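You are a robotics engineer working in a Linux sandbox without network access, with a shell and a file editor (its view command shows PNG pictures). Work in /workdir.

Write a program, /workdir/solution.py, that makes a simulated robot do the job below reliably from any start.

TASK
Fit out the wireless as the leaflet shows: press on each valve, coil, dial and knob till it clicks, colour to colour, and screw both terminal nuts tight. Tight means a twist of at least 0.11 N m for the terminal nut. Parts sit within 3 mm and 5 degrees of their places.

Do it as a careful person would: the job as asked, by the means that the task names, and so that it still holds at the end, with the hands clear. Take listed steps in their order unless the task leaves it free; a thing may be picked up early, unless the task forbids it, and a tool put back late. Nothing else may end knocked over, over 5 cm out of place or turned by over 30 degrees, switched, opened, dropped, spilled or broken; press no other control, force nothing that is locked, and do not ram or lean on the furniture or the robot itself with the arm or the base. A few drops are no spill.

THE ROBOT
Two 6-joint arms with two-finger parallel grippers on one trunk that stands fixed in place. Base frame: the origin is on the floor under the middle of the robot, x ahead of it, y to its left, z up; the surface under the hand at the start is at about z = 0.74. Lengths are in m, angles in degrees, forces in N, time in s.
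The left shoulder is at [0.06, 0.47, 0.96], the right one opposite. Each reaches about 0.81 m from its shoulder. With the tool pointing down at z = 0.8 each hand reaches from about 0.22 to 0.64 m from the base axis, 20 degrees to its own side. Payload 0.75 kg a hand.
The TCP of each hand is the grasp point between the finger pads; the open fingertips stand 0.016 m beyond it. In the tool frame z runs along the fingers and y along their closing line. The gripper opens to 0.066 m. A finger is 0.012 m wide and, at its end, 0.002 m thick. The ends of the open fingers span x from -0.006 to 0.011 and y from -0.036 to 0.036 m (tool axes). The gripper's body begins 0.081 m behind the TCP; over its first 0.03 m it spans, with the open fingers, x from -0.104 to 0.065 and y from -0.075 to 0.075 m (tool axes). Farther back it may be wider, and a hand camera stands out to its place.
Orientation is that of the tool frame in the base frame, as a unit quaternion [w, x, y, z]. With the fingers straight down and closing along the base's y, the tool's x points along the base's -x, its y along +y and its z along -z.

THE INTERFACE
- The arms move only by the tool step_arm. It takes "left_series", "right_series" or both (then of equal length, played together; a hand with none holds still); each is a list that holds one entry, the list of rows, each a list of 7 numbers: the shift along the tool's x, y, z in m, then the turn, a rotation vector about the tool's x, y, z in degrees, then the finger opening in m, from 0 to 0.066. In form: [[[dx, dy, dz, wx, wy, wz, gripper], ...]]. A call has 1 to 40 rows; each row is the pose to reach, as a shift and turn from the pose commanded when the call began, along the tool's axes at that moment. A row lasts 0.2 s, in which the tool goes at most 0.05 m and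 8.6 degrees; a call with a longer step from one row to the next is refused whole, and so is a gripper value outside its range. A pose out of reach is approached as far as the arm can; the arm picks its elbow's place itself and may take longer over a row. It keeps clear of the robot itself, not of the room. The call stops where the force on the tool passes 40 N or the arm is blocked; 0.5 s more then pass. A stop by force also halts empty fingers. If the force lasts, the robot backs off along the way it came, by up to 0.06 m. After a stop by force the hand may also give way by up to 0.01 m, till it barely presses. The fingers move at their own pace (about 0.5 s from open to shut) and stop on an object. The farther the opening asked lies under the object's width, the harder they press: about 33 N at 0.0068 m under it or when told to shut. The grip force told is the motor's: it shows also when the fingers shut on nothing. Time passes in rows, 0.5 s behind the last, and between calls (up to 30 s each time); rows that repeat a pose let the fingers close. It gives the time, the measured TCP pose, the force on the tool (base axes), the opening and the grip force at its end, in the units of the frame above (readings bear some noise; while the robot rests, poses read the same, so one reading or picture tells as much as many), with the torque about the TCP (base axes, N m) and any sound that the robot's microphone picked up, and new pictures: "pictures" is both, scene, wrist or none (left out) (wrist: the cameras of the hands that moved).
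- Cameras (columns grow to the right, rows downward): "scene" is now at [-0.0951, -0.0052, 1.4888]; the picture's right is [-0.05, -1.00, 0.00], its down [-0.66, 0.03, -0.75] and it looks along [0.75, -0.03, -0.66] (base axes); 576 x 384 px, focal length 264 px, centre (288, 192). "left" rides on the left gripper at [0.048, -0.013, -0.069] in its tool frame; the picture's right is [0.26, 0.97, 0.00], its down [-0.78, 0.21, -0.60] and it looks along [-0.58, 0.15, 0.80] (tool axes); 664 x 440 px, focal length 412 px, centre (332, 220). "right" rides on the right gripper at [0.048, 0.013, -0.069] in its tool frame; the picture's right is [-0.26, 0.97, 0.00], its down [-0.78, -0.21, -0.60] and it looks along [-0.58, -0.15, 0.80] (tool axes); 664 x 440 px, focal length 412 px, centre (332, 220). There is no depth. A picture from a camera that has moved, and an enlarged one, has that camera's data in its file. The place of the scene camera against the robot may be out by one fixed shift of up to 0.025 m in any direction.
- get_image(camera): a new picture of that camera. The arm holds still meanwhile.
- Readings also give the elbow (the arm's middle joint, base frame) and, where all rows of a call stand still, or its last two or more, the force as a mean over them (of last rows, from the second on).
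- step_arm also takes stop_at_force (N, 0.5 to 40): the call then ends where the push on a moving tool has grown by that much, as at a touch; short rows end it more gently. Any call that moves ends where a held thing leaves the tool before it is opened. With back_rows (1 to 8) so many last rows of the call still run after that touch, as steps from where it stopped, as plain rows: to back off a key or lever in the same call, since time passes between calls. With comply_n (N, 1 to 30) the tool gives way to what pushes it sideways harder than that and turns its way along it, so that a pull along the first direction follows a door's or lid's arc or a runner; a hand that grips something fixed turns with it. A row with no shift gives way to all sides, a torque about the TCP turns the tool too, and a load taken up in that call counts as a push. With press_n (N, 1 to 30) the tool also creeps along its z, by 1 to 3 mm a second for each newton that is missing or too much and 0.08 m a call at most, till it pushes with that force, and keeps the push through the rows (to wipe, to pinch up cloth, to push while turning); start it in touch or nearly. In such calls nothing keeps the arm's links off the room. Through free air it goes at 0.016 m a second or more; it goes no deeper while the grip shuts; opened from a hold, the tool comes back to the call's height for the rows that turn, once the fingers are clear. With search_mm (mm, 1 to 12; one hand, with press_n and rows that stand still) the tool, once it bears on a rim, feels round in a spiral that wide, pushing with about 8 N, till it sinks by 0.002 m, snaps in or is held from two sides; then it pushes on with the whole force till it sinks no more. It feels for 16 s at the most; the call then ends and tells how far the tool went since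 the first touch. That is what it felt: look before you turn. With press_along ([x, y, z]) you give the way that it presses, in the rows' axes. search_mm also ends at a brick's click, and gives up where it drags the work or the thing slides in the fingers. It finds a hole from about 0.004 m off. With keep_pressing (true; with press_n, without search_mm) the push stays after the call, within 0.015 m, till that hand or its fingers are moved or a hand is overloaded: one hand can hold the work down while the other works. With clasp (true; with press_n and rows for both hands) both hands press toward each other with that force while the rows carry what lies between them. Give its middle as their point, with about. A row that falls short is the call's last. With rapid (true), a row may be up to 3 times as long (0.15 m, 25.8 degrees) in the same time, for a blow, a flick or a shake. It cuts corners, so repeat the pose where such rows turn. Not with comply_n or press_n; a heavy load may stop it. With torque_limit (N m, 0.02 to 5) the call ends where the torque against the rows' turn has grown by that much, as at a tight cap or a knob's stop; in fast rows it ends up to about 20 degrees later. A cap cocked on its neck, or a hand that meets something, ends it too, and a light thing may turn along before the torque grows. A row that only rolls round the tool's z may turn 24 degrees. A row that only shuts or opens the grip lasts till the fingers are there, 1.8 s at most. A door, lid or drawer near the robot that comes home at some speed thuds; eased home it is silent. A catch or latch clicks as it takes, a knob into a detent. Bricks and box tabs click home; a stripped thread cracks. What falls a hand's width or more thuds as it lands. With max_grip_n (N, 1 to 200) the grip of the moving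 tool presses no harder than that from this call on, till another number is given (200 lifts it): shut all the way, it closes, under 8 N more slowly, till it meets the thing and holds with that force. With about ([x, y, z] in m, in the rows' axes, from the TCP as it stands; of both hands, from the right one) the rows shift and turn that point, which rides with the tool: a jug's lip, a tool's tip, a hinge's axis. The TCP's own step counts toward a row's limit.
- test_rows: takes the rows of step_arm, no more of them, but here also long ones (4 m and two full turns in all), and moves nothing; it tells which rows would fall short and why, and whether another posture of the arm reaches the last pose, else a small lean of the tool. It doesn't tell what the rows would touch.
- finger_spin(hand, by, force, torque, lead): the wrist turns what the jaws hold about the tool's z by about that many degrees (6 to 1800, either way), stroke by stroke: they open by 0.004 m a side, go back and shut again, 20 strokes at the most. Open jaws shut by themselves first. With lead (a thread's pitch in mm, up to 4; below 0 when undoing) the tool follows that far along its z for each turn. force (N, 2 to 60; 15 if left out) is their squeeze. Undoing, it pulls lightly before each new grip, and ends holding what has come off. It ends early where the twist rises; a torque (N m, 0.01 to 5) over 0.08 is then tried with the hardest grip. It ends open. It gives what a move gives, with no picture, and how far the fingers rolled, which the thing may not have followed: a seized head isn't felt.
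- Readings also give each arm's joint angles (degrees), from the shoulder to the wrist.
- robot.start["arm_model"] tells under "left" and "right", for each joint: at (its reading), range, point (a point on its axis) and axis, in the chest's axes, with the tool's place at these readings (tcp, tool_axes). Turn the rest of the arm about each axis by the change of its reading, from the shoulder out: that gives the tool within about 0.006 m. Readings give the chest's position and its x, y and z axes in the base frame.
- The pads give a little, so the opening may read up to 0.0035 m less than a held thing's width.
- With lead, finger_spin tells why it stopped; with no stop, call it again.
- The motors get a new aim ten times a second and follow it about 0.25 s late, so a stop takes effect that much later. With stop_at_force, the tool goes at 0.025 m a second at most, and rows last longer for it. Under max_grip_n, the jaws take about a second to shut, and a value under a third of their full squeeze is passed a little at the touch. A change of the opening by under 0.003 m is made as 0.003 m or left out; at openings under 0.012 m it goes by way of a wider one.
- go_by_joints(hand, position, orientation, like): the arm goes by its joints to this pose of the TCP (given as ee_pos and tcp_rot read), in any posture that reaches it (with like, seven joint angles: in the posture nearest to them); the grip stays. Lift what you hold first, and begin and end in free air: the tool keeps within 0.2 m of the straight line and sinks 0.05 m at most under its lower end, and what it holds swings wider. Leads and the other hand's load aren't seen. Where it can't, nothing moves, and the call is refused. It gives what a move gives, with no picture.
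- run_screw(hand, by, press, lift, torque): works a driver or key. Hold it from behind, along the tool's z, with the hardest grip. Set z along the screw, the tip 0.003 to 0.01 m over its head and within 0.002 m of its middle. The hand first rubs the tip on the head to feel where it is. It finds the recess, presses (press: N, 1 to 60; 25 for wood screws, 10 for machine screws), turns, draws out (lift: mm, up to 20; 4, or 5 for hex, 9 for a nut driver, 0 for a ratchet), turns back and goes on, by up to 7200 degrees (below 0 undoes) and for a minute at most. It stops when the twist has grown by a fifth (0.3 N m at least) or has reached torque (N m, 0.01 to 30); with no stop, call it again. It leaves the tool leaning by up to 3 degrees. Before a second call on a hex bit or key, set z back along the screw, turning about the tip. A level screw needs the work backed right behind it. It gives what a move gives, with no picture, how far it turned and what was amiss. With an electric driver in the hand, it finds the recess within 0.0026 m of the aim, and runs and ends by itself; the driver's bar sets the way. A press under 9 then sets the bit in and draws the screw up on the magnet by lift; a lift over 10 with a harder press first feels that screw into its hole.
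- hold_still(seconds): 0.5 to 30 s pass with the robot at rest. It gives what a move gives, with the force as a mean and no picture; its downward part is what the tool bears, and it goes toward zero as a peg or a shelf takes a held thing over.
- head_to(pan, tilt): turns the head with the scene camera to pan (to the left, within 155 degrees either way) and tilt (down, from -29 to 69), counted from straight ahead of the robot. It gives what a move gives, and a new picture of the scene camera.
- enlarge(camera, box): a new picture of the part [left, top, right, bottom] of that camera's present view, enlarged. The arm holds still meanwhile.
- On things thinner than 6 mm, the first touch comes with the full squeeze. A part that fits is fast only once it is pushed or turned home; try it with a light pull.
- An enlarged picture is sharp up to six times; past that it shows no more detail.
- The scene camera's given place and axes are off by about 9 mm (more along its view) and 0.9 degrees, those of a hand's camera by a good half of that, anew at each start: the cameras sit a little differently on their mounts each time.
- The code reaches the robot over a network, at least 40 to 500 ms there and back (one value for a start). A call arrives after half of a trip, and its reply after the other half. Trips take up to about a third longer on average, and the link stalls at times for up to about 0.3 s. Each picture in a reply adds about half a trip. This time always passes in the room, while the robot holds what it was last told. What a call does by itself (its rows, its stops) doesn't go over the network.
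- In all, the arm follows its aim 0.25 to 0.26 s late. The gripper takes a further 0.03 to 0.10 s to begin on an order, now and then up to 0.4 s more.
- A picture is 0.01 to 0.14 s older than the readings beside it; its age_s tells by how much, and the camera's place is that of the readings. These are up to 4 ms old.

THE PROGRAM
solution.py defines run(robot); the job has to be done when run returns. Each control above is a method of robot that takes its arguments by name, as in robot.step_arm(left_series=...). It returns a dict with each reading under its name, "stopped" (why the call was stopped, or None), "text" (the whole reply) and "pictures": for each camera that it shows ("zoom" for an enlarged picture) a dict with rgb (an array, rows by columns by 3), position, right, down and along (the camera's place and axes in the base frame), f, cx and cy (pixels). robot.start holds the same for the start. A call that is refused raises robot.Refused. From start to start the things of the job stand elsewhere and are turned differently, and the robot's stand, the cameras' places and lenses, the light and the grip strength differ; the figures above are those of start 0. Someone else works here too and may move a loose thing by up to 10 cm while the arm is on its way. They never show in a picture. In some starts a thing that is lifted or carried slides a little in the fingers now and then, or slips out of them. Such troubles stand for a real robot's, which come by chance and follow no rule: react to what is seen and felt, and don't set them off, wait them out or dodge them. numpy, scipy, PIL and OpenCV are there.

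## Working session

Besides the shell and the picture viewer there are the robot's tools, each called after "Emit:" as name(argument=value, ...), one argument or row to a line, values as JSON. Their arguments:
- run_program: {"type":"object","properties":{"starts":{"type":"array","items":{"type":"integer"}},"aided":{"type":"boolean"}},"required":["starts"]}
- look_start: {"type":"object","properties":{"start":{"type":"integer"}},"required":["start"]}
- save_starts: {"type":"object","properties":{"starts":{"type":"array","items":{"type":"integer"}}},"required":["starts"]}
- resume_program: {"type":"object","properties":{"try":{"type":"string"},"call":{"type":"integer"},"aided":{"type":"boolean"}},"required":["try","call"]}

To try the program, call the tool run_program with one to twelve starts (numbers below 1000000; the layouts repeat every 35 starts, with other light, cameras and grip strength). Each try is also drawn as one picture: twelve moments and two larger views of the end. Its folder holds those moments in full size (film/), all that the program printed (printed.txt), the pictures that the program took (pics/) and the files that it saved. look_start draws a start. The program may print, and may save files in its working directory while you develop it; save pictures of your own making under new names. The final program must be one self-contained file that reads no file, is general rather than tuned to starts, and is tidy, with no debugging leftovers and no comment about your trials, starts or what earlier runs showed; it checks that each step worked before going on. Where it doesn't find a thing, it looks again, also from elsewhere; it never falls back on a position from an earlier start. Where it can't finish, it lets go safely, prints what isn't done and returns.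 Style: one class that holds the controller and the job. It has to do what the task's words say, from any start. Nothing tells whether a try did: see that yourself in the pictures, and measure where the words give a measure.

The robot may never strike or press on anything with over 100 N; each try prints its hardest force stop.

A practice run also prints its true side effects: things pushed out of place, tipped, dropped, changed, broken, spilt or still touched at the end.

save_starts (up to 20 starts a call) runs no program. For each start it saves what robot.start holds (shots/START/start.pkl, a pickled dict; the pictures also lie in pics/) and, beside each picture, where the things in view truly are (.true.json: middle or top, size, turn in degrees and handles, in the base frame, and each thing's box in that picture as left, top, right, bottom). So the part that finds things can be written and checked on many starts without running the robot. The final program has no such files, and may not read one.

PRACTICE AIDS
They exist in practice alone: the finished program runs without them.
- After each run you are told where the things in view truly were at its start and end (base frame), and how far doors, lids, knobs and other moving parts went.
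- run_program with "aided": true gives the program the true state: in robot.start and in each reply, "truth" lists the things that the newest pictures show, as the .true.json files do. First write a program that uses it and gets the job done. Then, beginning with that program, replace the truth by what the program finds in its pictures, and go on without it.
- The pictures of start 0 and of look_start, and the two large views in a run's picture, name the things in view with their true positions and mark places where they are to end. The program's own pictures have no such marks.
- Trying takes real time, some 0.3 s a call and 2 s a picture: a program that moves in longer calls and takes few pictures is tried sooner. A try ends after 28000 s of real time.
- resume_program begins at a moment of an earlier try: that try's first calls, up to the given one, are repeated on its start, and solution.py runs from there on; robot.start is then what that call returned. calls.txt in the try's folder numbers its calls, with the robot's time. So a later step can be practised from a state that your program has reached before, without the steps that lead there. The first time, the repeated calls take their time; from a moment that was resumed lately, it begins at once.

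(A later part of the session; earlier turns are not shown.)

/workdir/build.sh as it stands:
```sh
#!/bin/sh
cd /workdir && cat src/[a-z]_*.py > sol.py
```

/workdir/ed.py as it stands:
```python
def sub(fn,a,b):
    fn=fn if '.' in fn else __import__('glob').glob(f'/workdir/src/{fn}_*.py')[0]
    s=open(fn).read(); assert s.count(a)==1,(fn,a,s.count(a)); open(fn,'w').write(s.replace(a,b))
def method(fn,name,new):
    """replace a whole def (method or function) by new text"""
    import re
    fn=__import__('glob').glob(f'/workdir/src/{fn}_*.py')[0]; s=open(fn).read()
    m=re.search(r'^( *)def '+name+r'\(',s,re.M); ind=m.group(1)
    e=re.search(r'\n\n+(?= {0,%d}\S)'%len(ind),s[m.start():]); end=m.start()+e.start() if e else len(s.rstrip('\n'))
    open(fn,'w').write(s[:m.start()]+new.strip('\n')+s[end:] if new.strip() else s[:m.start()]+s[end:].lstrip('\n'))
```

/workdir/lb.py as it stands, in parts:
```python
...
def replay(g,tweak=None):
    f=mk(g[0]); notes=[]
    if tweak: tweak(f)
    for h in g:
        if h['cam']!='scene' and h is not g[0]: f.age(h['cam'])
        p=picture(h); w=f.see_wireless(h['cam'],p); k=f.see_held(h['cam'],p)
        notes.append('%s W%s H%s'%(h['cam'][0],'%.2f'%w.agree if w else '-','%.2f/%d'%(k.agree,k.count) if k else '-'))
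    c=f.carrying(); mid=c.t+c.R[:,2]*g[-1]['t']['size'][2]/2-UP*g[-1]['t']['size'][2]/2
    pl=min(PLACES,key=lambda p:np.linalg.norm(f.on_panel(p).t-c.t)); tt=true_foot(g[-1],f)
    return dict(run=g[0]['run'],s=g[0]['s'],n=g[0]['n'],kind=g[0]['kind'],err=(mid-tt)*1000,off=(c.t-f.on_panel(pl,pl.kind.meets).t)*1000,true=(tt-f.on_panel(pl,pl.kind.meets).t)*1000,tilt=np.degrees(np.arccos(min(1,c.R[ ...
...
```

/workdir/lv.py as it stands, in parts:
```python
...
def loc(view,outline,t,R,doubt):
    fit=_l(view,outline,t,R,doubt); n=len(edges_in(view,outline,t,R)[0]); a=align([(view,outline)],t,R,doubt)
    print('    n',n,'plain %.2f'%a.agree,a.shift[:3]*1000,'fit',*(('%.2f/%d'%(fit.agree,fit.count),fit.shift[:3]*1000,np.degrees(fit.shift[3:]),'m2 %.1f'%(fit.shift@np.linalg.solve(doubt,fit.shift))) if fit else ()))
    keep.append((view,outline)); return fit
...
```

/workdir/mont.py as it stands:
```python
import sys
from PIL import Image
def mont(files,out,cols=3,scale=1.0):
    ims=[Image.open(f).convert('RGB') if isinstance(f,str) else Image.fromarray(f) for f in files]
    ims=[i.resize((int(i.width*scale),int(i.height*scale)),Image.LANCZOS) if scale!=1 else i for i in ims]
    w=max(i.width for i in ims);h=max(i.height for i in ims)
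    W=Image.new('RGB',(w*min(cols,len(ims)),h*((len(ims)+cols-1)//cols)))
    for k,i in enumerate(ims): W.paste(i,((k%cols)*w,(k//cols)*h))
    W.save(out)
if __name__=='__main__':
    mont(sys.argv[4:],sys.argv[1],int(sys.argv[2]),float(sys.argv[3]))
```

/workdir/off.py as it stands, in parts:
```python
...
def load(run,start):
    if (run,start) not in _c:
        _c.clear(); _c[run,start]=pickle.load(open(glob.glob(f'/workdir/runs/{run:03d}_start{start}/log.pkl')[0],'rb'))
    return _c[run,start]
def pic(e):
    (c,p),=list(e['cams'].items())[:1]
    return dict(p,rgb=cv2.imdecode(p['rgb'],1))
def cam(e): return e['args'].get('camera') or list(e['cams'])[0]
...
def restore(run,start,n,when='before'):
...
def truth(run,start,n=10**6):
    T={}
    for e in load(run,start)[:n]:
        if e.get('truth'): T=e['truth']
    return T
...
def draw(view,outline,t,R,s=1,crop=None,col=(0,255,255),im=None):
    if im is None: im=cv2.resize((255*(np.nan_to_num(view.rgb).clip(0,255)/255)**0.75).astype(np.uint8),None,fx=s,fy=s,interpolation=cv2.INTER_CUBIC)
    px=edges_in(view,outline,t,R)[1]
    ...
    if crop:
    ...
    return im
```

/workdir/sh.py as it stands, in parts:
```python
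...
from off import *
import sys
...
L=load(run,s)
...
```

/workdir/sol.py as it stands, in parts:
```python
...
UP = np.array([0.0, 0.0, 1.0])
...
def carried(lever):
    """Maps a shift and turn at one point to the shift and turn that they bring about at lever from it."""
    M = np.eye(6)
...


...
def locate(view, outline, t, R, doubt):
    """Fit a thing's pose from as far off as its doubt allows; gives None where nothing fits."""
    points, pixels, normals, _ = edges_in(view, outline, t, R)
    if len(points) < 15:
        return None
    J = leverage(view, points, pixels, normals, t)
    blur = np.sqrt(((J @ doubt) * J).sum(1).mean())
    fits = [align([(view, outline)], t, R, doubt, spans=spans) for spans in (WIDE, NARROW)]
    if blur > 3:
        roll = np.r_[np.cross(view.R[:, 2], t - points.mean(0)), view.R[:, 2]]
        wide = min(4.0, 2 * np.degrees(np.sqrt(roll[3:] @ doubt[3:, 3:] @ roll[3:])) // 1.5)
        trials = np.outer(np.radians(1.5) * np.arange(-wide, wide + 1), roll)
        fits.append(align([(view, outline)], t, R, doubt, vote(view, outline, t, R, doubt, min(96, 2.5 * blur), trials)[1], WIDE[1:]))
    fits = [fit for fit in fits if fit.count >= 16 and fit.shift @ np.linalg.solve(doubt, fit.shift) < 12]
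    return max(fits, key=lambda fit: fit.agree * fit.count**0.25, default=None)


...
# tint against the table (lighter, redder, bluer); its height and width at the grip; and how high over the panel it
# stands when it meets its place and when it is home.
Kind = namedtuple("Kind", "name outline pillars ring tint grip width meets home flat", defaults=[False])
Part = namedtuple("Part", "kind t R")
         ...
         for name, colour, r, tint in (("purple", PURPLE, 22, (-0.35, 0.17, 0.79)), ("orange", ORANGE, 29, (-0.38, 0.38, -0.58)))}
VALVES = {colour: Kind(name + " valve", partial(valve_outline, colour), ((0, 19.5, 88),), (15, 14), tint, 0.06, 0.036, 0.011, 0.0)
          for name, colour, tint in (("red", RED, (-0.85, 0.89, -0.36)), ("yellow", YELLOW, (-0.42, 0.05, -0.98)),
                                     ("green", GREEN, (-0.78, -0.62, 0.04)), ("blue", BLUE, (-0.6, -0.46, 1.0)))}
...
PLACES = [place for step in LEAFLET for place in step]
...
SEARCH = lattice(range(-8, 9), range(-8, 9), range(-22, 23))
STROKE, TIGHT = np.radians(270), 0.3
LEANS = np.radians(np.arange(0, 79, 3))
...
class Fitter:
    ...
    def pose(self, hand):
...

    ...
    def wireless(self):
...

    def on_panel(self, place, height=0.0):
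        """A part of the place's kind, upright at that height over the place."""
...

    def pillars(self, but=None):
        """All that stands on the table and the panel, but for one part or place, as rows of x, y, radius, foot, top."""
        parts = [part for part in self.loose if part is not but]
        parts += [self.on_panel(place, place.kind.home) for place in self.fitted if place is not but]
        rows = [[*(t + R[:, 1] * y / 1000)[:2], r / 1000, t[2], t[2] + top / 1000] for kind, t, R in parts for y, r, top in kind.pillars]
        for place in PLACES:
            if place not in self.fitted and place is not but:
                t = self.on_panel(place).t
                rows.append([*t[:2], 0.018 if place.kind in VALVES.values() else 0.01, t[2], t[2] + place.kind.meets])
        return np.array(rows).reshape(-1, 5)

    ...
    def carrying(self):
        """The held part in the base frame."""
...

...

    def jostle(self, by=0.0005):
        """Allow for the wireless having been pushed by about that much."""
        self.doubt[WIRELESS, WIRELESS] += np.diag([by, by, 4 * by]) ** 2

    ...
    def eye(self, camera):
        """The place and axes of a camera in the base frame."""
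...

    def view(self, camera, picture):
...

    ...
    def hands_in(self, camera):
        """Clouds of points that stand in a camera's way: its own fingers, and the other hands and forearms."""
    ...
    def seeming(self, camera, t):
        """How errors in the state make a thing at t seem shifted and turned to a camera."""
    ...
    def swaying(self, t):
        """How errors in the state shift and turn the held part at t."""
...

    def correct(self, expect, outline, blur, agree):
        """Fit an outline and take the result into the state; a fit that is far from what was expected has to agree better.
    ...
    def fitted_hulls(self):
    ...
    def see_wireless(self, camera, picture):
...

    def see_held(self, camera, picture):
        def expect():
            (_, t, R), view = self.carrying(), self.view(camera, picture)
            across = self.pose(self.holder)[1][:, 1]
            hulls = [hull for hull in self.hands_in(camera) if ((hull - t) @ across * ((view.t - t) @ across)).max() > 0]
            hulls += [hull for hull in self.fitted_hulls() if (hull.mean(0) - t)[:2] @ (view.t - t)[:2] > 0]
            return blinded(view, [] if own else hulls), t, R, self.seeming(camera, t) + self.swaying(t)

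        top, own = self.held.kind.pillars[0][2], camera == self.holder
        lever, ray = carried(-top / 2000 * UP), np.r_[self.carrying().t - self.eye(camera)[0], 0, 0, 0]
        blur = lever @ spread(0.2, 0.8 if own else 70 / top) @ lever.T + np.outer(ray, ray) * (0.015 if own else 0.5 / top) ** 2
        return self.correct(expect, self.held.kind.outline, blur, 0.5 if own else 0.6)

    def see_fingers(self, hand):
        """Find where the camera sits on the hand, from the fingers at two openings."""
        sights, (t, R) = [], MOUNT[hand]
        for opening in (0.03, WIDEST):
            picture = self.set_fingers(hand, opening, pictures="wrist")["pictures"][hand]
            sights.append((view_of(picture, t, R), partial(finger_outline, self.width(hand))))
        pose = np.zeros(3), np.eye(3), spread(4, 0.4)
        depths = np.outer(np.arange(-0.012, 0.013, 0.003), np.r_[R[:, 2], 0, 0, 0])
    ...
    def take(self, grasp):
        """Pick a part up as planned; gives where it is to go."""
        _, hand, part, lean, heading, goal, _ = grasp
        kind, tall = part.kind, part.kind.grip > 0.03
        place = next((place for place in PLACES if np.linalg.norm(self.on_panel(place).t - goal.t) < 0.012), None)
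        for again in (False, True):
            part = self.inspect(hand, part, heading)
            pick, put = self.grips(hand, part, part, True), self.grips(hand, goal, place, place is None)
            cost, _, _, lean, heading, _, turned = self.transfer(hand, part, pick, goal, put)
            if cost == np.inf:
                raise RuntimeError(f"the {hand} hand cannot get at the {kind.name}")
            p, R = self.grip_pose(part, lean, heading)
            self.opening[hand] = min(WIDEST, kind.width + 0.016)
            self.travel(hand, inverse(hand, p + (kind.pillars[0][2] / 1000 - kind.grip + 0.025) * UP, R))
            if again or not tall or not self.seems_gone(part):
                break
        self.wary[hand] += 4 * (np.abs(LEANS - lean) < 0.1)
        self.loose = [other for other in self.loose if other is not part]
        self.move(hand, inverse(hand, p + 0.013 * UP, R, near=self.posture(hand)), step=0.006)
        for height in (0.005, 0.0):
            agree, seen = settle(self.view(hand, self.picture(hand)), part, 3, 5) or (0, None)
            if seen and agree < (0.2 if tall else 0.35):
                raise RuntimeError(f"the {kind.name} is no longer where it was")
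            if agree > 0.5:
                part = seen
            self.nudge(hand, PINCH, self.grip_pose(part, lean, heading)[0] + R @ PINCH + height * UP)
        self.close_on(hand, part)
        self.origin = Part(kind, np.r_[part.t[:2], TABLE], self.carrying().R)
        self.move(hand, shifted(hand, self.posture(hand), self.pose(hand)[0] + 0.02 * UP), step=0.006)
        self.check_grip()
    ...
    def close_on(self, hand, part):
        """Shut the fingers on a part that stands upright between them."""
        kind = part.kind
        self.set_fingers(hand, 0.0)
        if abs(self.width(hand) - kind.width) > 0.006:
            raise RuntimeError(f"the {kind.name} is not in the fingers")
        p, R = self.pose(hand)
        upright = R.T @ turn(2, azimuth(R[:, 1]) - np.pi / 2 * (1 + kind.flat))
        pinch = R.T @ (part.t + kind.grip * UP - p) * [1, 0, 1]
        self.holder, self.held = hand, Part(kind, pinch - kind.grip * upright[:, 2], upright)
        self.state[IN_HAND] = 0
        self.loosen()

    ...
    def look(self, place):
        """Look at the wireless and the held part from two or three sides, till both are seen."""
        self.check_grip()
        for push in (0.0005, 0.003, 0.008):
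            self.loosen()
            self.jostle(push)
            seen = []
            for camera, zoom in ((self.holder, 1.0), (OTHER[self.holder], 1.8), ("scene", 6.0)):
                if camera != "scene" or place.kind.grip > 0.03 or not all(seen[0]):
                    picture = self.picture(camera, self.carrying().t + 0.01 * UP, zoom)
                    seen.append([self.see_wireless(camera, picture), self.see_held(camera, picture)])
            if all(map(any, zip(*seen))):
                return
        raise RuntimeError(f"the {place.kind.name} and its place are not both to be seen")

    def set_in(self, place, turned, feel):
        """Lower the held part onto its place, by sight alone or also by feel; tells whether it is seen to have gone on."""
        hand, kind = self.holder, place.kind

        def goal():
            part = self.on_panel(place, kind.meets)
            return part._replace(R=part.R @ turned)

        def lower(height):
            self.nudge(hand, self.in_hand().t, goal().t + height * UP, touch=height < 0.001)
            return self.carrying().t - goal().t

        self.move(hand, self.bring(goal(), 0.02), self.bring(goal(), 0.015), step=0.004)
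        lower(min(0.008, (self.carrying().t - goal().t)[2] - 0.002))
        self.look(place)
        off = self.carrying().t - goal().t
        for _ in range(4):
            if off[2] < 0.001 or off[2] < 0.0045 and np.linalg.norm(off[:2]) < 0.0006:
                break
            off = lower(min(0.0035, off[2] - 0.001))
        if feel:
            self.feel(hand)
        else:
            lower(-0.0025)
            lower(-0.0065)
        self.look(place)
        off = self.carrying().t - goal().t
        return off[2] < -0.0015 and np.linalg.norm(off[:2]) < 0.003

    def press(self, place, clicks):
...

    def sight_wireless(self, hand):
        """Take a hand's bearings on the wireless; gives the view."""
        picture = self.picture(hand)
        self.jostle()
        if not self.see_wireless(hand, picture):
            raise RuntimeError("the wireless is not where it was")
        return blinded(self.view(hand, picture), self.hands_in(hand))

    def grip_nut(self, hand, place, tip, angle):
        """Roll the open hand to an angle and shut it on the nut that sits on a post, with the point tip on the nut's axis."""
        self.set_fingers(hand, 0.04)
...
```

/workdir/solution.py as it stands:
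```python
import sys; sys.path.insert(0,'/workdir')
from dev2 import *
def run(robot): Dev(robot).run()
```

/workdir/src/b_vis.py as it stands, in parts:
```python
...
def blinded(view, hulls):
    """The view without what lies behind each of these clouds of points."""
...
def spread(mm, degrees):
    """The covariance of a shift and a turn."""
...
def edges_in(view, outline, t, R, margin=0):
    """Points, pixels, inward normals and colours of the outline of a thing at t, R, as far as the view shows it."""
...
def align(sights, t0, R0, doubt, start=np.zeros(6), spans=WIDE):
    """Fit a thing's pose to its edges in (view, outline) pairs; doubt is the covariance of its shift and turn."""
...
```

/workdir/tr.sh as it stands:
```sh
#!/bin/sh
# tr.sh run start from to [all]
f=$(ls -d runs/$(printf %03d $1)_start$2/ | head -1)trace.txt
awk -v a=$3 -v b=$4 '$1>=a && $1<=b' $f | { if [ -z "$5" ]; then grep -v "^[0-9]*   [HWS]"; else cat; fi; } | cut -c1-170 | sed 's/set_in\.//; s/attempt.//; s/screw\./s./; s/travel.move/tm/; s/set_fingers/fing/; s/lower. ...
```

```bash
cd /workdir && python lv.py 48:684 48:685 48:686 50:602 50:603 50:604 63:553 52:731 | grep -v "^  H" | awk '!s[$0]++' | cut -c1-130
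```

```text
48 684 right W
    n 13 plain 0.80 [ 0.2 -0.7 -0. ] fit
    n 76 plain 0.74 [-0.3 -0.2  0.1] fit 0.74/76 [-0.3 -0.2  0.1] [-0.2  0.3  0. ] m2 0.0
48 685 left W
    n 112 plain 0.83 [ 0.  -0.   0.1] fit 0.84/112 [ 0.  -0.   0.1] [0.1 0.  0. ] m2 0.1
    n 93 plain 0.58 [ 4.  -4.4  3. ] fit 0.56/93 [ 0.9 -0.9 -0.6] [-0.1  0.2 -0. ] m2 0.2
48 686 scene W
    n 119 plain 0.81 [-0.2  0.2  0.2] fit 0.82/118 [-0.2  0.2  0.2] [-0.  0.  0.] m2 0.2
    n 40 plain 0.77 [11.2 -1.5 -5.9] fit 0.78/38 [10.1 -1.3 -5. ] [-1.9 -1.9  0.1] m2 3.3
    n 40 plain 0.77 [ 8.6 -2.2 -7.3] fit 0.77/39 [ 8.5 -2.2 -7.2] [-1.4 -0.6  0.1] m2 1.3
50 602 right W
    n 0 plain 0.00 [0. 0. 0.] fit
    n 55 plain 0.75 [-0.4 -0.   0.2] fit 0.75/55 [-0.4 -0.   0.2] [ 0.2  0.  -0. ] m2 0.0
50 603 left W
    n 145 plain 0.68 [-0.1 -0.1  0.2] fit 0.68/145 [-0.1 -0.1  0.2] [-0.   0.  -0.1] m2 0.1
    n 84 plain 0.68 [ 7.3 -3.9 -2.4] fit 0.68/84 [ 7.2 -3.8 -2.4] [-0.9 -0.6 -0.2] m2 3.2
    n 84 plain 0.68 [ 4.1 -2.4 -2.1] fit 0.69/85 [ 4.1 -2.4 -2. ] [-0.4 -0.4 -0.1] m2 1.1
50 604 scene W
    n 31 plain 0.75 [ 0.4  0.3 -0. ] fit 0.75/31 [ 0.4  0.3 -0. ] [ 0.  -0.   0.1] m2 0.5
    n 7 plain 0.67 [-5.7  2.9  2.6] fit
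63 552 right W
    n 68 plain 0.77 [-0.5 -0.6  0.5] fit 0.77/68 [-0.5 -0.6  0.5] [-0.  -0.6 -0. ] m2 0.1
63 553 left W
    n 194 plain 0.67 [ 0.4  1.2 -0.6] fit 0.67/194 [ 0.4  1.2 -0.6] [ 0.1 -0.2  0.2] m2 0.8
    n 77 plain 0.71 [ 0.4 -1.2 -2.7] fit 0.71/79 [ 0.4 -1.2 -2.7] [ 2.1  2.4 -0.4] m2 2.7
    n 79 plain 0.71 [ 0.2 -0.1 -1.2] fit 0.71/80 [ 0.3 -0.2 -1.3] [ 1.3  1.3 -0.2] m2 0.8
52 730 right W
    n 5 plain 0.82 [-0.3  0.7  0.7] fit
    n 74 plain 0.82 [ 0.6  0.2 -0.1] fit 0.82/75 [ 0.6  0.2 -0.1] [ 0.2 -0.7 -0. ] m2 0.0
52 731 left W
    n 62 plain 0.84 [ 0.3 -0.2  0. ] fit 0.84/62 [ 0.3 -0.2  0. ] [-0.1  0.   0. ] m2 0.1
    n 94 plain 0.59 [-0.1 -0.3 -0.3] fit 0.59/94 [-0.1 -0.3 -0.3] [-0.5  0.6  0. ] m2 0.1
```

View /workdir/v/a.png

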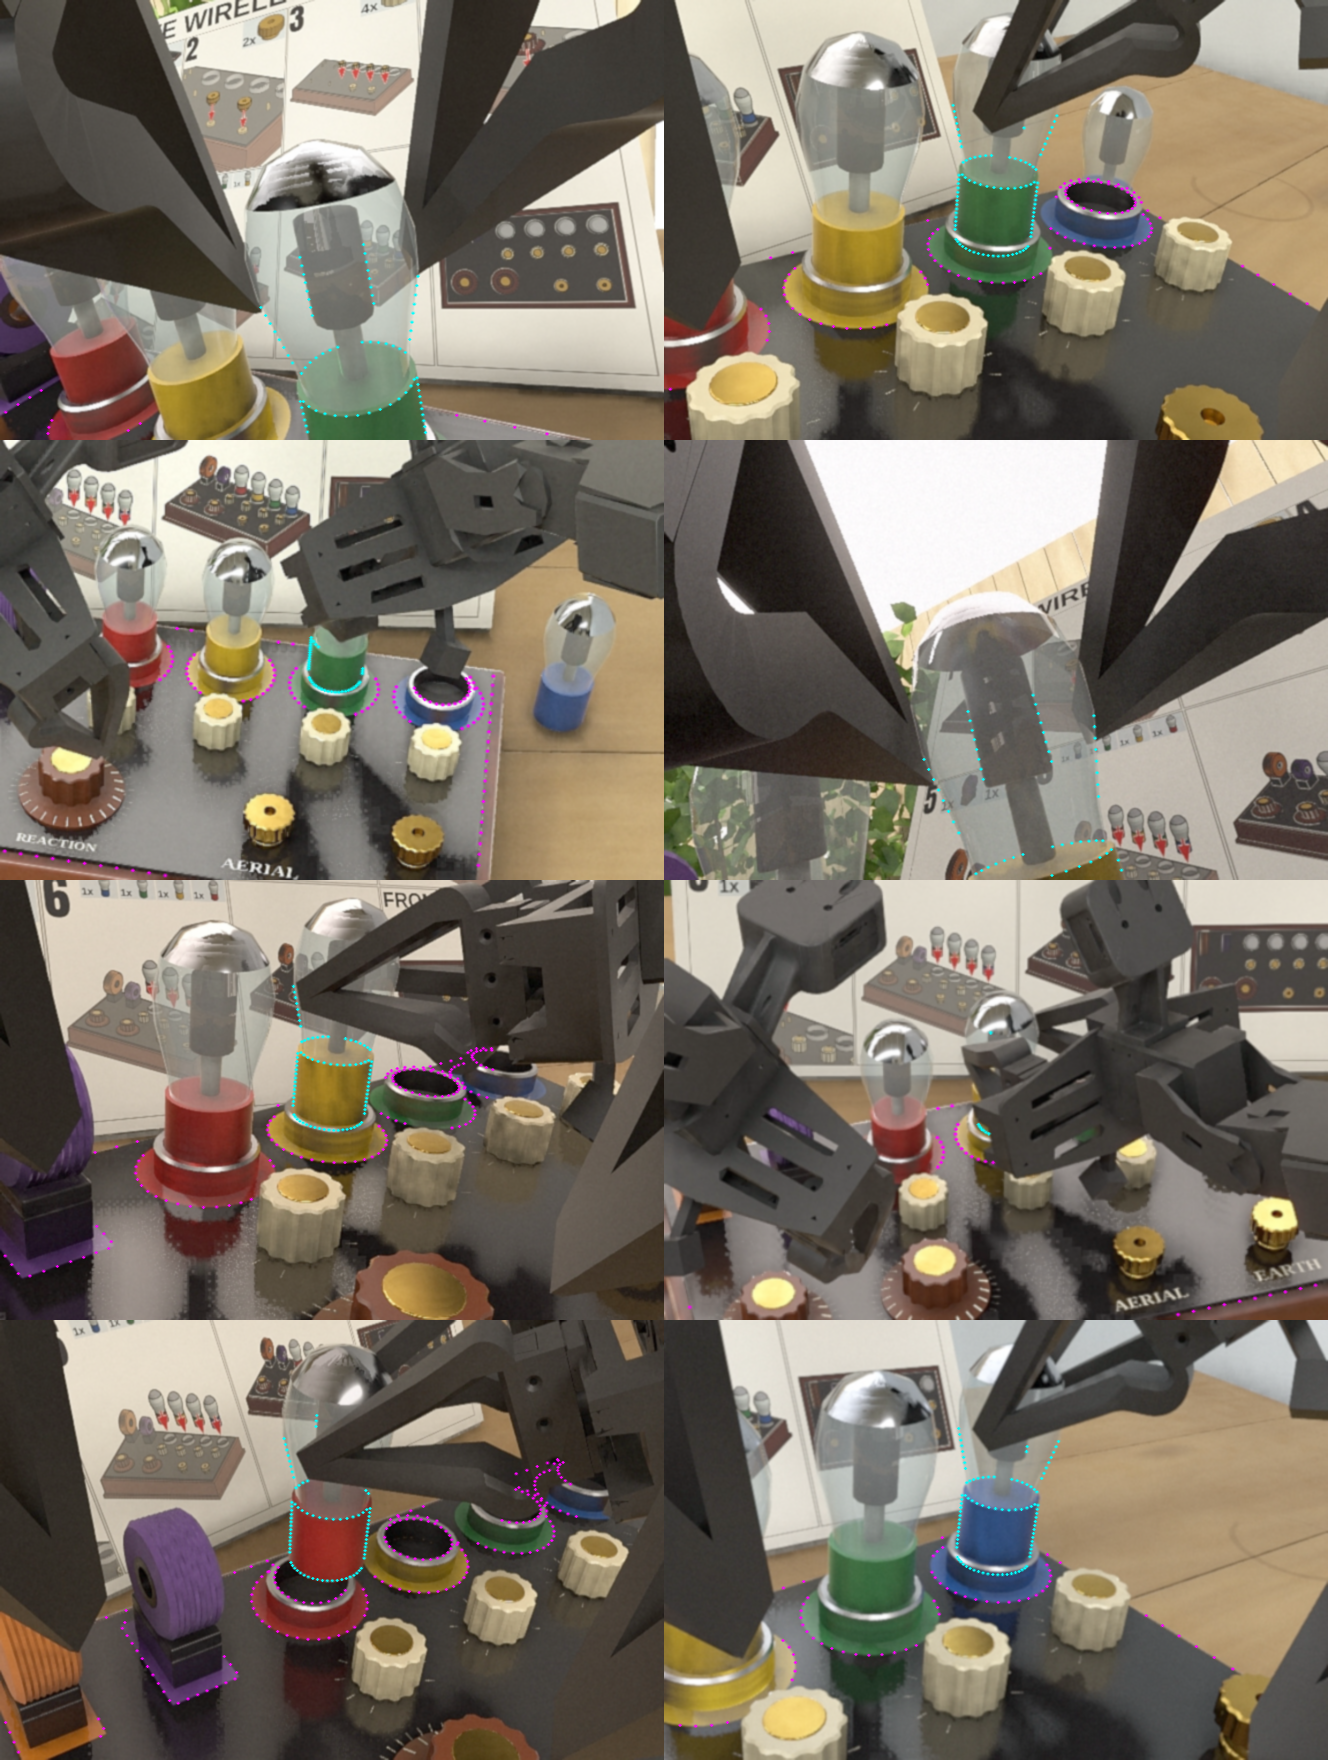

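```bash
cd /workdir && python - <<'EOF'
from ed import *
sub('c','meets home flat", defaults=[False])','meets home flat tall", defaults=[False, False])')
sub('c',"(15, 14), tint, 0.06, 0.036, 0.011, 0.0)","(15, 14), tint, 0.06, 0.036, 0.011, 0.0, tall=True)")
sub('c',"# stands when it meets its place and when it is home.","# stands when it meets its place and when it is home. Coils are flat; valves are tall, and sink into their places.")
sub('d',"0.018 if place.kind in VALVES.values() else 0.01","0.018 if place.kind.tall else 0.01")
sub('h',"        kind, tall = part.kind, part.kind.grip > 0.03\n","        kind = part.kind\n")
sub('h',"if again or not tall or","if again or not kind.tall or")
sub('h',"(0.2 if tall else 0.35)","(0.2 if kind.tall else 0.35)")
sub('h',"place.kind.grip > 0.03 or","place.kind.tall or")
method('e','see_held','''
    def see_held(self, camera, picture):
        def expect():
            (_, t, R), view = self.carrying(), self.view(camera, picture)
            across = self.pose(self.holder)[1][:, 1]
            hulls = [hull for hull in self.hands_in(camera) if ((hull - t) @ across * ((view.t - t) @ across)).max() > 0]
            hulls += [hull for hull in self.fitted_hulls() if (hull.mean(0) - t)[:2] @ (view.t - t)[:2] > 0]
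            return blinded(view, [] if own else hulls), t, R, self.seeming(camera, t) + self.swaying(t)

        def outline(eye):
            table = kind.outline(eye)
            return table[table[:, 2] > sunk * 1000 + 2]

        (kind, foot, _), own = self.carrying(), camera == self.holder
        rims = [self.on_panel(place, kind.meets).t - foot for place in PLACES if place.kind is kind and kind.tall]
        sunk, top = max((rim[2] for rim in rims if np.linalg.norm(rim) < 0.025), default=-1), kind.pillars[0][2]
        lever, ray = carried(-top / 2000 * UP), np.r_[foot - self.eye(camera)[0], 0, 0, 0]
        blur = lever @ spread(0.2, 0.8 if own else 70 / top) @ lever.T + np.outer(ray, ray) * (0.015 if own else 0.5 / top) ** 2
        return self.correct(expect, outline, blur, 0.5 if own else 0.54)
''')
EOF
export OMP_NUM_THREADS=1 OPENBLAS_NUM_THREADS=1; ./build.sh;  LIM=2.2 python lb.py
```

```text
('coil', 'in') 23 mean [ 0.14  0.24 -0.27  0.13] sd [0.52 0.61 0.28 0.29] >2: 0
('coil', 'over') 47 mean [ 0.16  0.39 -0.36  0.02] sd [0.5  0.63 0.29 0.37] >2: 1
('dial', 'in') 28 mean [-0.36  0.09  0.58 -0.41] sd [0.7  0.54 0.47 0.6 ] >2: 0
('dial', 'over') 58 mean [-0.25 -0.04  0.07 -0.32] sd [0.75 0.59 0.57 0.46] >2: 1
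('knob', 'in') 48 mean [ 0.08  0.11  0.33 -0.57] sd [0.58 0.45 0.35 0.79] >2: 0
('knob', 'over') 96 mean [ 0.17  0.17  0.39 -0.43] sd [0.59 0.43 0.29 1.03] >2: 0
('nut', 'in') 26 mean [-0.26 -0.28  0.81  0.23] sd [0.61 0.69 2.29 1.53] >2: 1
('nut', 'over') 73 mean [-0.23  0.1   0.28 -0.58] sd [0.63 0.58 0.37 0.9 ] >2: 1
('valve', 'in') 52 mean [ 0.51 -0.34  0.01  0.09] sd [0.93 0.79 0.55 0.47] >2: 7
('valve', 'over') 118 mean [ 0.31 -0.06  0.08  0.  ] sd [0.98 0.78 0.49 0.72] >2: 5
33 48 610 red valve err [ 2.4 -1.1 -0. ] true [-0.1  0.3 -7.8] tilt 1.6/1 r W- H0.76/65 l W0.79 H- s W0.84 H-
33 51 196 terminal nut err [-0.  -2.7 12.2] true [-0.4 -0.5 -7. ] tilt 1.0/0 r W- H0.67/92 l W0.72 H- s W0.79 H0.75/23
33 51 431 dial err [ 2.2 -0.9 -0.9] true [-4.6  3.3 17.5] tilt 0.3/0 l W0.70 H0.68/79 r W0.72 H0.66/93
33 51 585 red valve err [ 2.6 -1.9 -1. ] true [-2.   3.7  6. ] tilt 0.7/3 r W- H0.70/40 l W0.53 H0.76/77 s W0.80 H-
33 51 648 yellow valve err [ 2.3 -0.6 -0.2] true [-1.1 -0.6 -8.8] tilt 0.3/0 r W- H0.73/43 l W0.69 H0.76/60 s W0.85 H-
33 63 552 red valve err [ 3.2 -2.  -1.7] true [-7.8 -0.4 14. ] tilt 2.2/1 r W- H0.77/68 l W0.67 H0.71/80 s W0.78 H-
33 63 557 red valve err [ 2.4 -1.4 -0.2] true [-2.8  0.5  6. ] tilt 0.5/3 r W- H0.77/68 l W0.66 H0.74/76 s W0.77 H-
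```

```bash
cd /workdir && python - <<'EOF'
from ed import *
sub('h',"""                    seen.append([self.see_wireless(camera, picture), self.see_held(camera, picture)])
""","""                    wireless = self.see_wireless(camera, picture)
                    seen.append([wireless, (camera != "scene" or place.kind.tall) and self.see_held(camera, picture)])
""")
sub('h',"np.linalg.norm(off[:2]) < 0.003\n","np.linalg.norm(off[:2]) < 0.0045\n")
sub('lb.py',"k=f.see_held(h['cam'],p)","k=(h['cam']!='scene' or f.held.kind.tall) and f.see_held(h['cam'],p)")
EOF
./build.sh; ./tr.sh 33 68 148 161 all;  ./tr.sh 33 52 236 247 all; python sh.py 33 68 160 152; cp v/a.png v/b.png;  python sh.py 33 52 246 238; python -c "
import cv2,numpy as np
cv2.imwrite('v/a.png',np.vstack([cv2.imread('v/b.png'),cv2.imread('v/a.png')]))"
```

```text
148 r finish.s.grip_nut.nudge 2 F [-9.4 -6.8 -4.1] Tz -0.05 w 0.0403 
149 r finish.s.grip_nut.ease 3 F [11.1 8.3 0. ] Tz 0.01 w 0.0403 
150 r finish.s.grip_nut.fing 3 F [6.7 5.8 0.6] Tz 0.0 w 0.0243 
151 r finish.s.roll 12 F [0.4 0.8 0.7] Tz 0.06 w 0.0243 
152 r finish.s.grip_nut.fing 3 F [-9.8 -5.9 -1.4] Tz 0.0 w 0.0403 
153 r finish.s.grip_nut.roll 12 F [17.3 12.9 0. ] Tz -0.01 w 0.0403 
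154 r finish.s.grip_nut.nudge 2 F [-14.8 -10.8 -1.1] Tz -0.02 w 0.0403 
155 r finish.s.grip_nut.ease 3 F [-2.4 -1.7 -2.2] Tz 0.01 w 0.0403 
156 r finish.s.grip_nut.fing 3 F [-10.9 -6.7 0.3] Tz -0.01 w 0.0243 
157 r finish.s.roll 12 F [5.6 3.9 0.1] Tz -0.23 w 0.0243 
157 STOP ['finish', 'screw', 'roll'] stopped in row 3 (right hand): the torque grew by the amount asked; the commanded pose is now the measured one
158 r finish.s.grip_nut.fing 3 F [-16.1 -11.6 -2.2] Tz -0.06 w 0.0403 
159 r finish.s.grip_nut.roll 4 F [12.2 8.4 1.7] Tz 0.01 w 0.0403 
160 W right NONE
160 MISHAP RuntimeError the wireless is not where it was
160 PREPARE again
161 r prepare.withdraw.move 11 F [-16.6 -11.6 -5.2] Tz -0.04 w 0.0403 
236 r finish.s.grip_nut.fing 3 F [6.6 4.9 -1.4] Tz 0.0 w 0.0402 
237 r finish.s.grip_nut.roll 12 F [-1.9 -1. -2.4] Tz 0.02 w 0.0402 
238 r finish.s.grip_nut.fing 3 F [-5.4 -2.6 -0.3] Tz -0.04 w 0.0242 
239 r finish.s.roll 12 F [10.6 6.1 2.5] Tz 0.05 w 0.0242 
240 r finish.s.grip_nut.fing 3 F [7.8 5.2 -1.4] Tz 0.02 w 0.0402 
241 r finish.s.grip_nut.roll 12 F [8.5 6.2 -0.5] Tz 0.01 w 0.0402 
242 r finish.s.grip_nut.fing 3 F [0. 2. -0.2] Tz 0.03 w 0.0242 
243 r finish.s.roll 12 F [-2.1 -2.2 0.4] Tz 0.04 w 0.0242 
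243 STOP ['finish', 'screw', 'roll'] stopped in row 12 (right hand): the torque grew by the amount asked; the commanded pose is now the measured one
244 r finish.s.grip_nut.fing 3 F [-6.8 -4. 0.3] Tz -0.04 w 0.0402 
245 r finish.s.grip_nut.roll 7 F [-0.3 -0.3 0.3] Tz 0.0 w 0.0402 
246 W right NONE
246 MISHAP RuntimeError the wireless is not where it was
246 PREPARE again
247 r prepare.withdraw.move 11 F [2.3 2. -6.4] Tz 0.02 w 0.0402 Traceback (most recent call last):
  File "/workdir/sh.py", line 7, in <module>
    e=L[n-1]; f=restore(run,s,n); g=restore(run,s,n+1); f.state=g.state; c=cam(e); v=f.view(c,pic(e))
                                                                           ~~~^^^
  File "/workdir/off.py", line 15, in cam
    def cam(e): return e['args'].get('camera') or list(e['cams'])[0]
                                                  ~~~~~~~~~~~~~~~^^^
IndexError: list index out of range
Traceback (most recent call last):
  File "/workdir/sh.py", line 7, in <module>
    e=L[n-1]; f=restore(run,s,n); g=restore(run,s,n+1); f.state=g.state; c=cam(e); v=f.view(c,pic(e))
                                                                           ~~~^^^
  File "/workdir/off.py", line 15, in cam
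    def cam(e): return e['args'].get('camera') or list(e['cams'])[0]
                                                  ~~~~~~~~~~~~~~~^^^
IndexError: list index out of range
```

```bash
cd /workdir && cat > sv.py <<'EOF'
"""sv.py run start:n ... : replay the wireless fit of a picture and draw before/after"""
from off import *
import sys
run=int(sys.argv[1]); ims=[]
_l=sol.locate
def loc(view,outline,t,R,doubt):
    fit=_l(view,outline,t,R,doubt); n=len(edges_in(view,outline,t,R)[0]); a=align([(view,outline)],t,R,doubt)
    print('    n',n,'sd',np.sqrt(np.diag(doubt))*[1e3,1e3,1e3,57,57,57],'plain %.2f'%a.agree,a.shift[:3]*1000,np.degrees(a.shift[3:]),'m2 %.1f'%(a.shift@np.linalg.solve(doubt,a.shift)),'fit',*(('%.2f/%d'%(fit.agree,fit.count),fit.shift[:3]*1000,np.degrees(fit.shift[3:])) if fit else ()))
    return fit
sol.locate=loc
for a in sys.argv[2:]:
    s,n=map(int,a.split(':')); e=load(run,s)[n-1]; f=restore(run,s,n); c=cam(e); p=pic(e); f.jostle()
    im=draw(f.view(c,p),wireless_outline,*f.wireless(),col=(255,0,255)); print(a,bool(f.see_wireless(c,p)))
    ims.append(cv2.resize(draw(f.view(c,p),wireless_outline,*f.wireless(),im=im),(664,440)))
while len(ims)%2: ims.append(ims[0]*0)
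cv2.imwrite('v/a.png',cv2.cvtColor(np.vstack([np.hstack(ims[i:i+2]) for i in range(0,len(ims),2)]),cv2.COLOR_RGB2BGR))
EOF
python sv.py 33 68:160 52:246
```

```text
    n 140 sd [4.7 4.3 3.7 0.8 0.9 0.6] plain 0.72 [ 2.1  1.2 -1. ] [ 0.5 -1.5 -0.1] m2 12.6 fit 0.78/131 [-0.7 -0.   1. ] [-0.   0.2  0. ]
68:160 True
    n 100 sd [4.8 4.2 4.  0.8 0.9 0.6] plain 0.81 [ 1.5 -0.1 -1.6] [ 0.3 -1.4 -0.2] m2 12.1 fit
52:246 False
```

View /workdir/v/a.png

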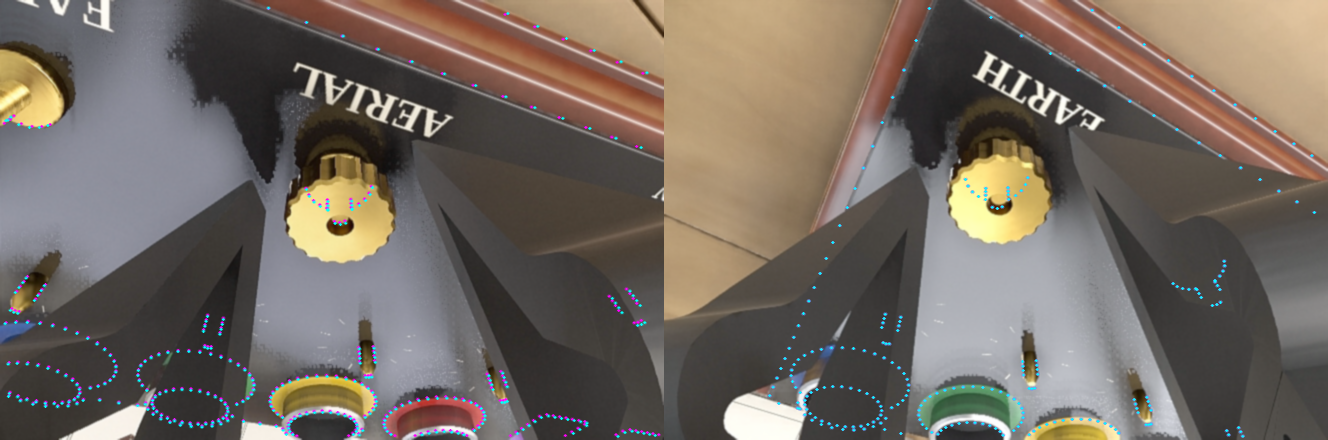

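```bash
cd /workdir && python - <<'EOF'
from ed import *
sub('b',"np.linalg.solve(doubt, fit.shift) < 12]","np.linalg.solve(doubt, fit.shift) < max(12, fit.count / 4)]")
method('h','sight_wireless','''
    def sight_wireless(self, hand):
        """Take a hand's bearings on the wireless; gives the view."""
        picture = self.picture(hand)
        for push in PUSHES:
            self.jostle(push)
            if self.see_wireless(hand, picture):
                return blinded(self.view(hand, picture), self.hands_in(hand))
        raise RuntimeError("the wireless is not where it was")
''')
sub('h',"for push in (0.0005, 0.003, 0.008):","for push in PUSHES:")
sub('d',"STROKE, TIGHT =","PUSHES = (0.0005, 0.003, 0.008)\nSTROKE, TIGHT =")
sub('e',"def jostle(self, by=0.0005):","def jostle(self, by):")
sub('sv.py',"f.jostle()","f.jostle(.0005)")
EOF
./build.sh; export OMP_NUM_THREADS=1; python sv.py 33 52:246; LIM=2.4 python lb.py; cp solution.py devsol.py; cp sol.py solution.py
```

```text
    n 100 sd [4.8 4.2 4.  0.8 0.9 0.6] plain 0.81 [ 1.5 -0.1 -1.6] [ 0.3 -1.4 -0.2] m2 12.1 fit 0.81/101 [ 1.5 -0.1 -1.6] [ 0.3 -1.4 -0.2]
52:246 True
('coil', 'in') 23 mean [ 0.14  0.23 -0.27  0.16] sd [0.52 0.61 0.3  0.33] >2: 0
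('coil', 'over') 47 mean [ 0.17  0.42 -0.37  0.01] sd [0.52 0.61 0.29 0.34] >2: 1
('dial', 'in') 28 mean [-0.36  0.09  0.58 -0.41] sd [0.7  0.54 0.47 0.6 ] >2: 0
('dial', 'over') 58 mean [-0.25 -0.04  0.07 -0.32] sd [0.75 0.59 0.57 0.46] >2: 1
('knob', 'in') 48 mean [ 0.08  0.11  0.33 -0.57] sd [0.58 0.45 0.35 0.79] >2: 0
('knob', 'over') 96 mean [ 0.17  0.17  0.39 -0.43] sd [0.59 0.43 0.29 1.03] >2: 0
('nut', 'in') 26 mean [-0.25 -0.14  0.36  0.21] sd [0.61 0.53 0.27 1.53] >2: 0
('nut', 'over') 73 mean [-0.23  0.1   0.28 -0.58] sd [0.63 0.58 0.37 0.9 ] >2: 1
('valve', 'in') 52 mean [ 0.51 -0.34  0.01  0.09] sd [0.93 0.79 0.55 0.47] >2: 7
('valve', 'over') 118 mean [ 0.31 -0.06  0.08  0.  ] sd [0.98 0.78 0.49 0.72] >2: 5
33 48 610 red valve err [ 2.4 -1.1 -0. ] true [-0.1  0.3 -7.8] tilt 1.6/1 r W- H0.76/65 l W0.79 H- s W0.84 H-
33 51 585 red valve err [ 2.6 -1.9 -1. ] true [-2.   3.7  6. ] tilt 0.7/3 r W- H0.70/40 l W0.53 H0.76/77 s W0.80 H-
33 63 552 red valve err [ 3.2 -2.  -1.7] true [-7.8 -0.4 14. ] tilt 2.2/1 r W- H0.77/68 l W0.67 H0.71/80 s W0.78 H-
```

Emit:
run_program(
  starts=[70,72],
)

```text
start 70: the program ran to its end; ended at 1155 s after 741 calls; force stops 0; side effects: none; picture: runs/034_start70/film.png
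truly, at the start (base frame, m): valve wireless middle [0.607, -0.024, 0.776], turned -101.0 degrees; red valve middle [0.58, -0.381, 0.784], turned -117.0 degrees; yellow valve middle [0.651, -0.31, 0.784], turned -99.0 degrees; green valve middle [0.545, -0.313, 0.784], turned -96.0 degrees; blue valve middle [0.641, -0.389, 0.784], turned -86.0 degrees; orange coil middle [0.734, 0.227, 0.777], turned -100.0 degrees; purple coil middle [0.65, 0.253, 0.77], turned -106.0 degrees; large brown dial middle [0.545, 0.237, 0.752], turned -60.0 degrees; large brown dial middle [0.568, 0.374, 0.752], turned -85.0 degrees; small cream knob middle [0.362, -0.176, 0.749], turned -101.0 degrees; small cream knob middle [0.412, -0.246, 0.749], turned -96.0 degrees; small cream knob middle [0.481, -0.311, 0.749], turned -79.0 degrees; small cream knob middle [0.386, 0.116, 0.749], turned -111.0 degrees; terminal nut middle [0.414, 0.213, 0.748], turned -51.0 degrees; terminal nut middle [0.344, 0.253, 0.748], turned -58.0 degrees
truly, at the end (base frame, m): valve wireless middle [0.605, -0.025, 0.776], turned -100.0 degrees; red valve middle [0.672, -0.002, 0.84], turned -100.0 degrees; yellow valve middle [0.662, -0.059, 0.84], turned -49.0 degrees; green valve middle [0.652, -0.116, 0.84], turned -83.0 degrees; blue valve middle [0.641, -0.173, 0.84], turned -66.0 degrees; orange coil middle [0.693, 0.109, 0.833], turned -101.0 degrees; purple coil middle [0.683, 0.058, 0.826], turned -103.0 degrees; large brown dial middle [0.581, 0.109, 0.809], turned -66.0 degrees; large brown dial middle [0.566, 0.027, 0.809], turned -115.0 degrees; small cream knob middle [0.611, -0.05, 0.806], turned -106.0 degrees; small cream knob middle [0.59, -0.164, 0.806], turned -98.0 degrees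; small cream knob middle [0.6, -0.107, 0.806], turned -58.0 degrees; small cream knob middle [0.621, 0.007, 0.806], turned -104.0 degrees; terminal nut middle [0.535, -0.074, 0.808], turned -59.0 degrees; terminal nut middle [0.522, -0.147, 0.808], turned -95.0 degrees
Mishap: the purple coil is no longer where it was.
The wireless is fitted out.

start 72: the program ran to its end; ended at 982 s after 692 calls; force stops 0; side effects: none; picture: runs/034_start72/film.png
truly, at the start (base frame, m): valve wireless middle [0.513, -0.037, 0.776], turned -104.0 degrees; red valve middle [0.544, -0.372, 0.784], turned -76.0 degrees; yellow valve middle [0.632, -0.304, 0.784], turned -58.0 degrees; green valve middle [0.539, -0.287, 0.784], turned -93.0 degrees; blue valve middle [0.629, -0.383, 0.784], turned -95.0 degrees; orange coil middle [0.641, 0.216, 0.777], turned -119.0 degrees; purple coil middle [0.666, 0.337, 0.77], turned -127.0 degrees; large brown dial middle [0.563, 0.219, 0.752], turned -89.0 degrees; large brown dial middle [0.577, 0.302, 0.752], turned -63.0 degrees; small cream knob middle [0.417, -0.287, 0.749], turned -81.0 degrees; small cream knob middle [0.413, -0.339, 0.749], turned -68.0 degrees; small cream knob middle [0.428, -0.403, 0.749], turned -127.0 degrees; small cream knob middle [0.498, 0.236, 0.749], turned -128.0 degrees; terminal nut middle [0.385, 0.262, 0.748], turned -115.0 degrees; terminal nut middle [0.468, 0.363, 0.748], turned -122.0 degrees
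truly, at the end (base frame, m): valve wireless middle [0.513, -0.037, 0.776], turned -104.0 degrees; red valve middle [0.582, -0.017, 0.84], turned -46.0 degrees; yellow valve middle [0.568, -0.074, 0.84], turned 12.0 degrees; green valve middle [0.554, -0.13, 0.84], turned -79.0 degrees; blue valve middle [0.54, -0.186, 0.84], turned -65.0 degrees; orange coil middle [0.608, 0.092, 0.833], turned -104.0 degrees; purple coil middle [0.596, 0.042, 0.826], turned -104.0 degrees; large brown dial middle [0.497, 0.099, 0.809], turned -104.0 degrees; large brown dial middle [0.477, 0.018, 0.809], turned -91.0 degrees; small cream knob middle [0.49, -0.174, 0.806], turned -83.0 degrees; small cream knob middle [0.503, -0.118, 0.806], turned -89.0 degrees; small cream knob middle [0.517, -0.061, 0.806], turned -108.0 degrees; small cream knob middle [0.531, -0.005, 0.806], turned -156.0 degrees; terminal nut middle [0.44, -0.081, 0.808], turned -167.0 degrees; terminal nut middle [0.423, -0.154, 0.808], turned 142.0 degrees
The wireless is fitted out.
```

```bash
cd /workdir && cp sol.py safe_034.py; grep -n "slipped" runs/0[23]*/printed.txt runs/03*/trace.txt | cut -c1-150 | head; grep -n "MISHAP" runs/033_start55/trace.txt | head -3; n=$(grep "slipped" runs/033_start55/trace.txt | head -1 | cut -d' ' -f1); ./tr.sh 33 55 $((n-14)) $((n+3)) all
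```

```text
runs/029_start6/printed.txt:9:Mishap: the red valve has slipped out.
runs/033_start55/printed.txt:3:469 MISHAP RuntimeError the orange coil has slipped out
runs/033_start55/printed.txt:4:Mishap: the orange coil has slipped out.
runs/033_start55/trace.txt:565:469 MISHAP RuntimeError the orange coil has slipped out
565:469 MISHAP RuntimeError the orange coil has slipped out
588:499 MISHAP RuntimeError no orange coil is to be seen
608:526 MISHAP RuntimeError no orange coil is to be seen
455 r park_both.park.tm 13 F [0.8 0.3 -6.4] Tz -0.03 w 0.0659 
456 l park_both.park.tm 16 F [8.6 -2.7 1.2] Tz -0.02 w 0.041 
456 PLAN 9 orange coil left lean 48 cost 6 [639.6 239. 739.4] [651. 104.4 796. ]
457 l finish.take.inspect.tm 12 F [-14. 9.3 -0.4] Tz -0.06 w 0.0659 
459 l finish.take.tm 9 F [1.8 -2.8 2.8] Tz 0.22 w 0.0347 
460 S5 orange coil NONE
460 GONE? False
461 l finish.take.move 6 F [-11.3 6. 5.5] Tz 0.3 w 0.0347 
462 S3 orange coil 0.52 [1.5 1.1 1. ]
463 l finish.take.nudge 3 F [-11.5 5.8 5.2] Tz 0.28 w 0.0347 
464 S3 orange coil 0.48 [-0.6 -0.4 0.2]
465 l finish.take.nudge 4 F [-10.7 5.9 5.3] Tz 0.24 w 0.0347 
466 l finish.take.close_on.fing 3 F [-6.8 4.8 4.2] Tz 0.16 w 0.0191 
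467 l finish.take.move 4 F [11.6 -6.5 -8.6] Tz -0.28 w 0.0191 
468 H left NONE
469 l finish.tm 9 F [15.1 -8.9 -3.2] Tz -0.22 w 0.0 
469 STOP ['travel', 'move', 'send'] stopped in row 5 (left hand): the held thing left the tool; the commanded pose is now the measured one
469 MISHAP RuntimeError the orange coil has slipped out
469 PREPARE again
470 l prepare.withdraw.fing 3 F [14.5 -9.2 -5.4] Tz -0.07 w 0.0121 
471 l prepare.withdraw.move 6 F [3.5 -2.2 -5.3] Tz -0.24 w 0.0121 
472 l prepare.withdraw.park.tm 12 F [9.3 -1.6 0.4] Tz -0.02 w 0.0121 
```

```bash
cd /workdir && python - <<'EOF'
from off import *
for run,s in ((33,55),(29,6)):
    L=load(run,s)
    for e in L:
        if e.get('stopped') and 'left the tool' in e['stopped']:
            n=e['n']; h='left' if 'left_series' in e['args'] else 'right'
            print(run,s,n,e['stopped'],e.get('heard'))
            for x in L[n-5:n]: print(x['n'],x['name'],x.get('t'),x.get(h+'_ee_pos'),x.get(h+'_gripper_width'),x.get(h+'_finger_force'))
            nm=e['before']['held'][0]
            print([ (t['centre'],t['tilt'],t['yaw']) for t in truth(run,s,n-4) if nm in t['name']])
            print([ (t['centre'],t['tilt'],t['yaw'],t['size']) for t in truth(run,s,n+8) if nm in t['name']])
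# slides: change of in-hand estimate between take's picture and the first look
import re,glob
for f in sorted(glob.glob('runs/03[03]_start*/trace.txt')+glob.glob('runs/029_start*/trace.txt')):
    ls=open(f).read().split('\n'); out=[]
    for i,l in enumerate(ls):
        m=re.match(r'(\d+)   H (left|right) (\S+) \[(.*?)\] \[(.*?)\]',l)
        if m and ' W '+m[2] in ls[i-1] and 'watch' in ls[i-2]:
            a=np.array(m[4].split(),float); b=np.array(m[5].split(),float)
            if np.linalg.norm(a)>2 or np.linalg.norm(b)>3: out.append('%s:%.0fmm/%.0fd'%(m[1],np.linalg.norm(a),np.linalg.norm(b)))
    print(f.split('/')[1],' '.join(out))
EOF
```

```text
33 55 469 stopped in row 5 (left hand): the held thing left the tool; the commanded pose is now the measured one None
465 step_arm 730.2 [0.6376, 0.2484, 0.7974] 0.0347 0.1
466 step_arm 731.7 [0.6384, 0.2482, 0.798] 0.0191 33.0
467 step_arm 733.1 [0.6369, 0.2481, 0.8138] 0.0191 33.1
468 get_image None None None None
469 step_arm 735.2 [0.6412, 0.2261, 0.8827] 0.0 26.3
[([0.635, 0.244, 0.777], 0, -70.0)]
[([0.672, 0.193, 0.75], 90, 56.0, [0.02, 0.058, 0.074])]
29 6 551 stopped in row 4 (right hand): the held thing left the tool; the commanded pose is now the measured one None
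547 step_arm 1002.0 [0.5832, -0.3831, 0.8031] 0.0519 0.1
548 step_arm 1003.6 [0.5835, -0.3831, 0.8032] 0.0368 33.2
549 step_arm 1005.3 [0.5823, -0.3836, 0.8214] 0.0368 33.5
550 get_image None None None None
551 step_arm 1007.8 [0.5819, -0.3607, 0.9058] 0.0 23.1
[([0.59, -0.407, 0.784], 0, -79.0)]
[([0.597, -0.407, 0.784], 0, -64.0, [0.039, 0.037, 0.088])]
029_start3 
029_start4 
029_start5 
029_start6 
029_start7 372:2mm/1d
029_start8 
030_start1 57:3mm/1d 164:2mm/1d
030_start10 
030_start12 492:2mm/0d
030_start13 
030_start14 
030_start16 
030_start21 
030_start25 
030_start29 
030_start33 
033_start44 
033_start46 
033_start48 
033_start50 554:2mm/0d
033_start51 
033_start52 330:2mm/1d
033_start53 
033_start54 145:3mm/0d
033_start55 
033_start63 702:2mm/1d
033_start64 
033_start68 
```

```bash
cd /workdir && cp devsol.py solution.py
```

```text
(no output)
```

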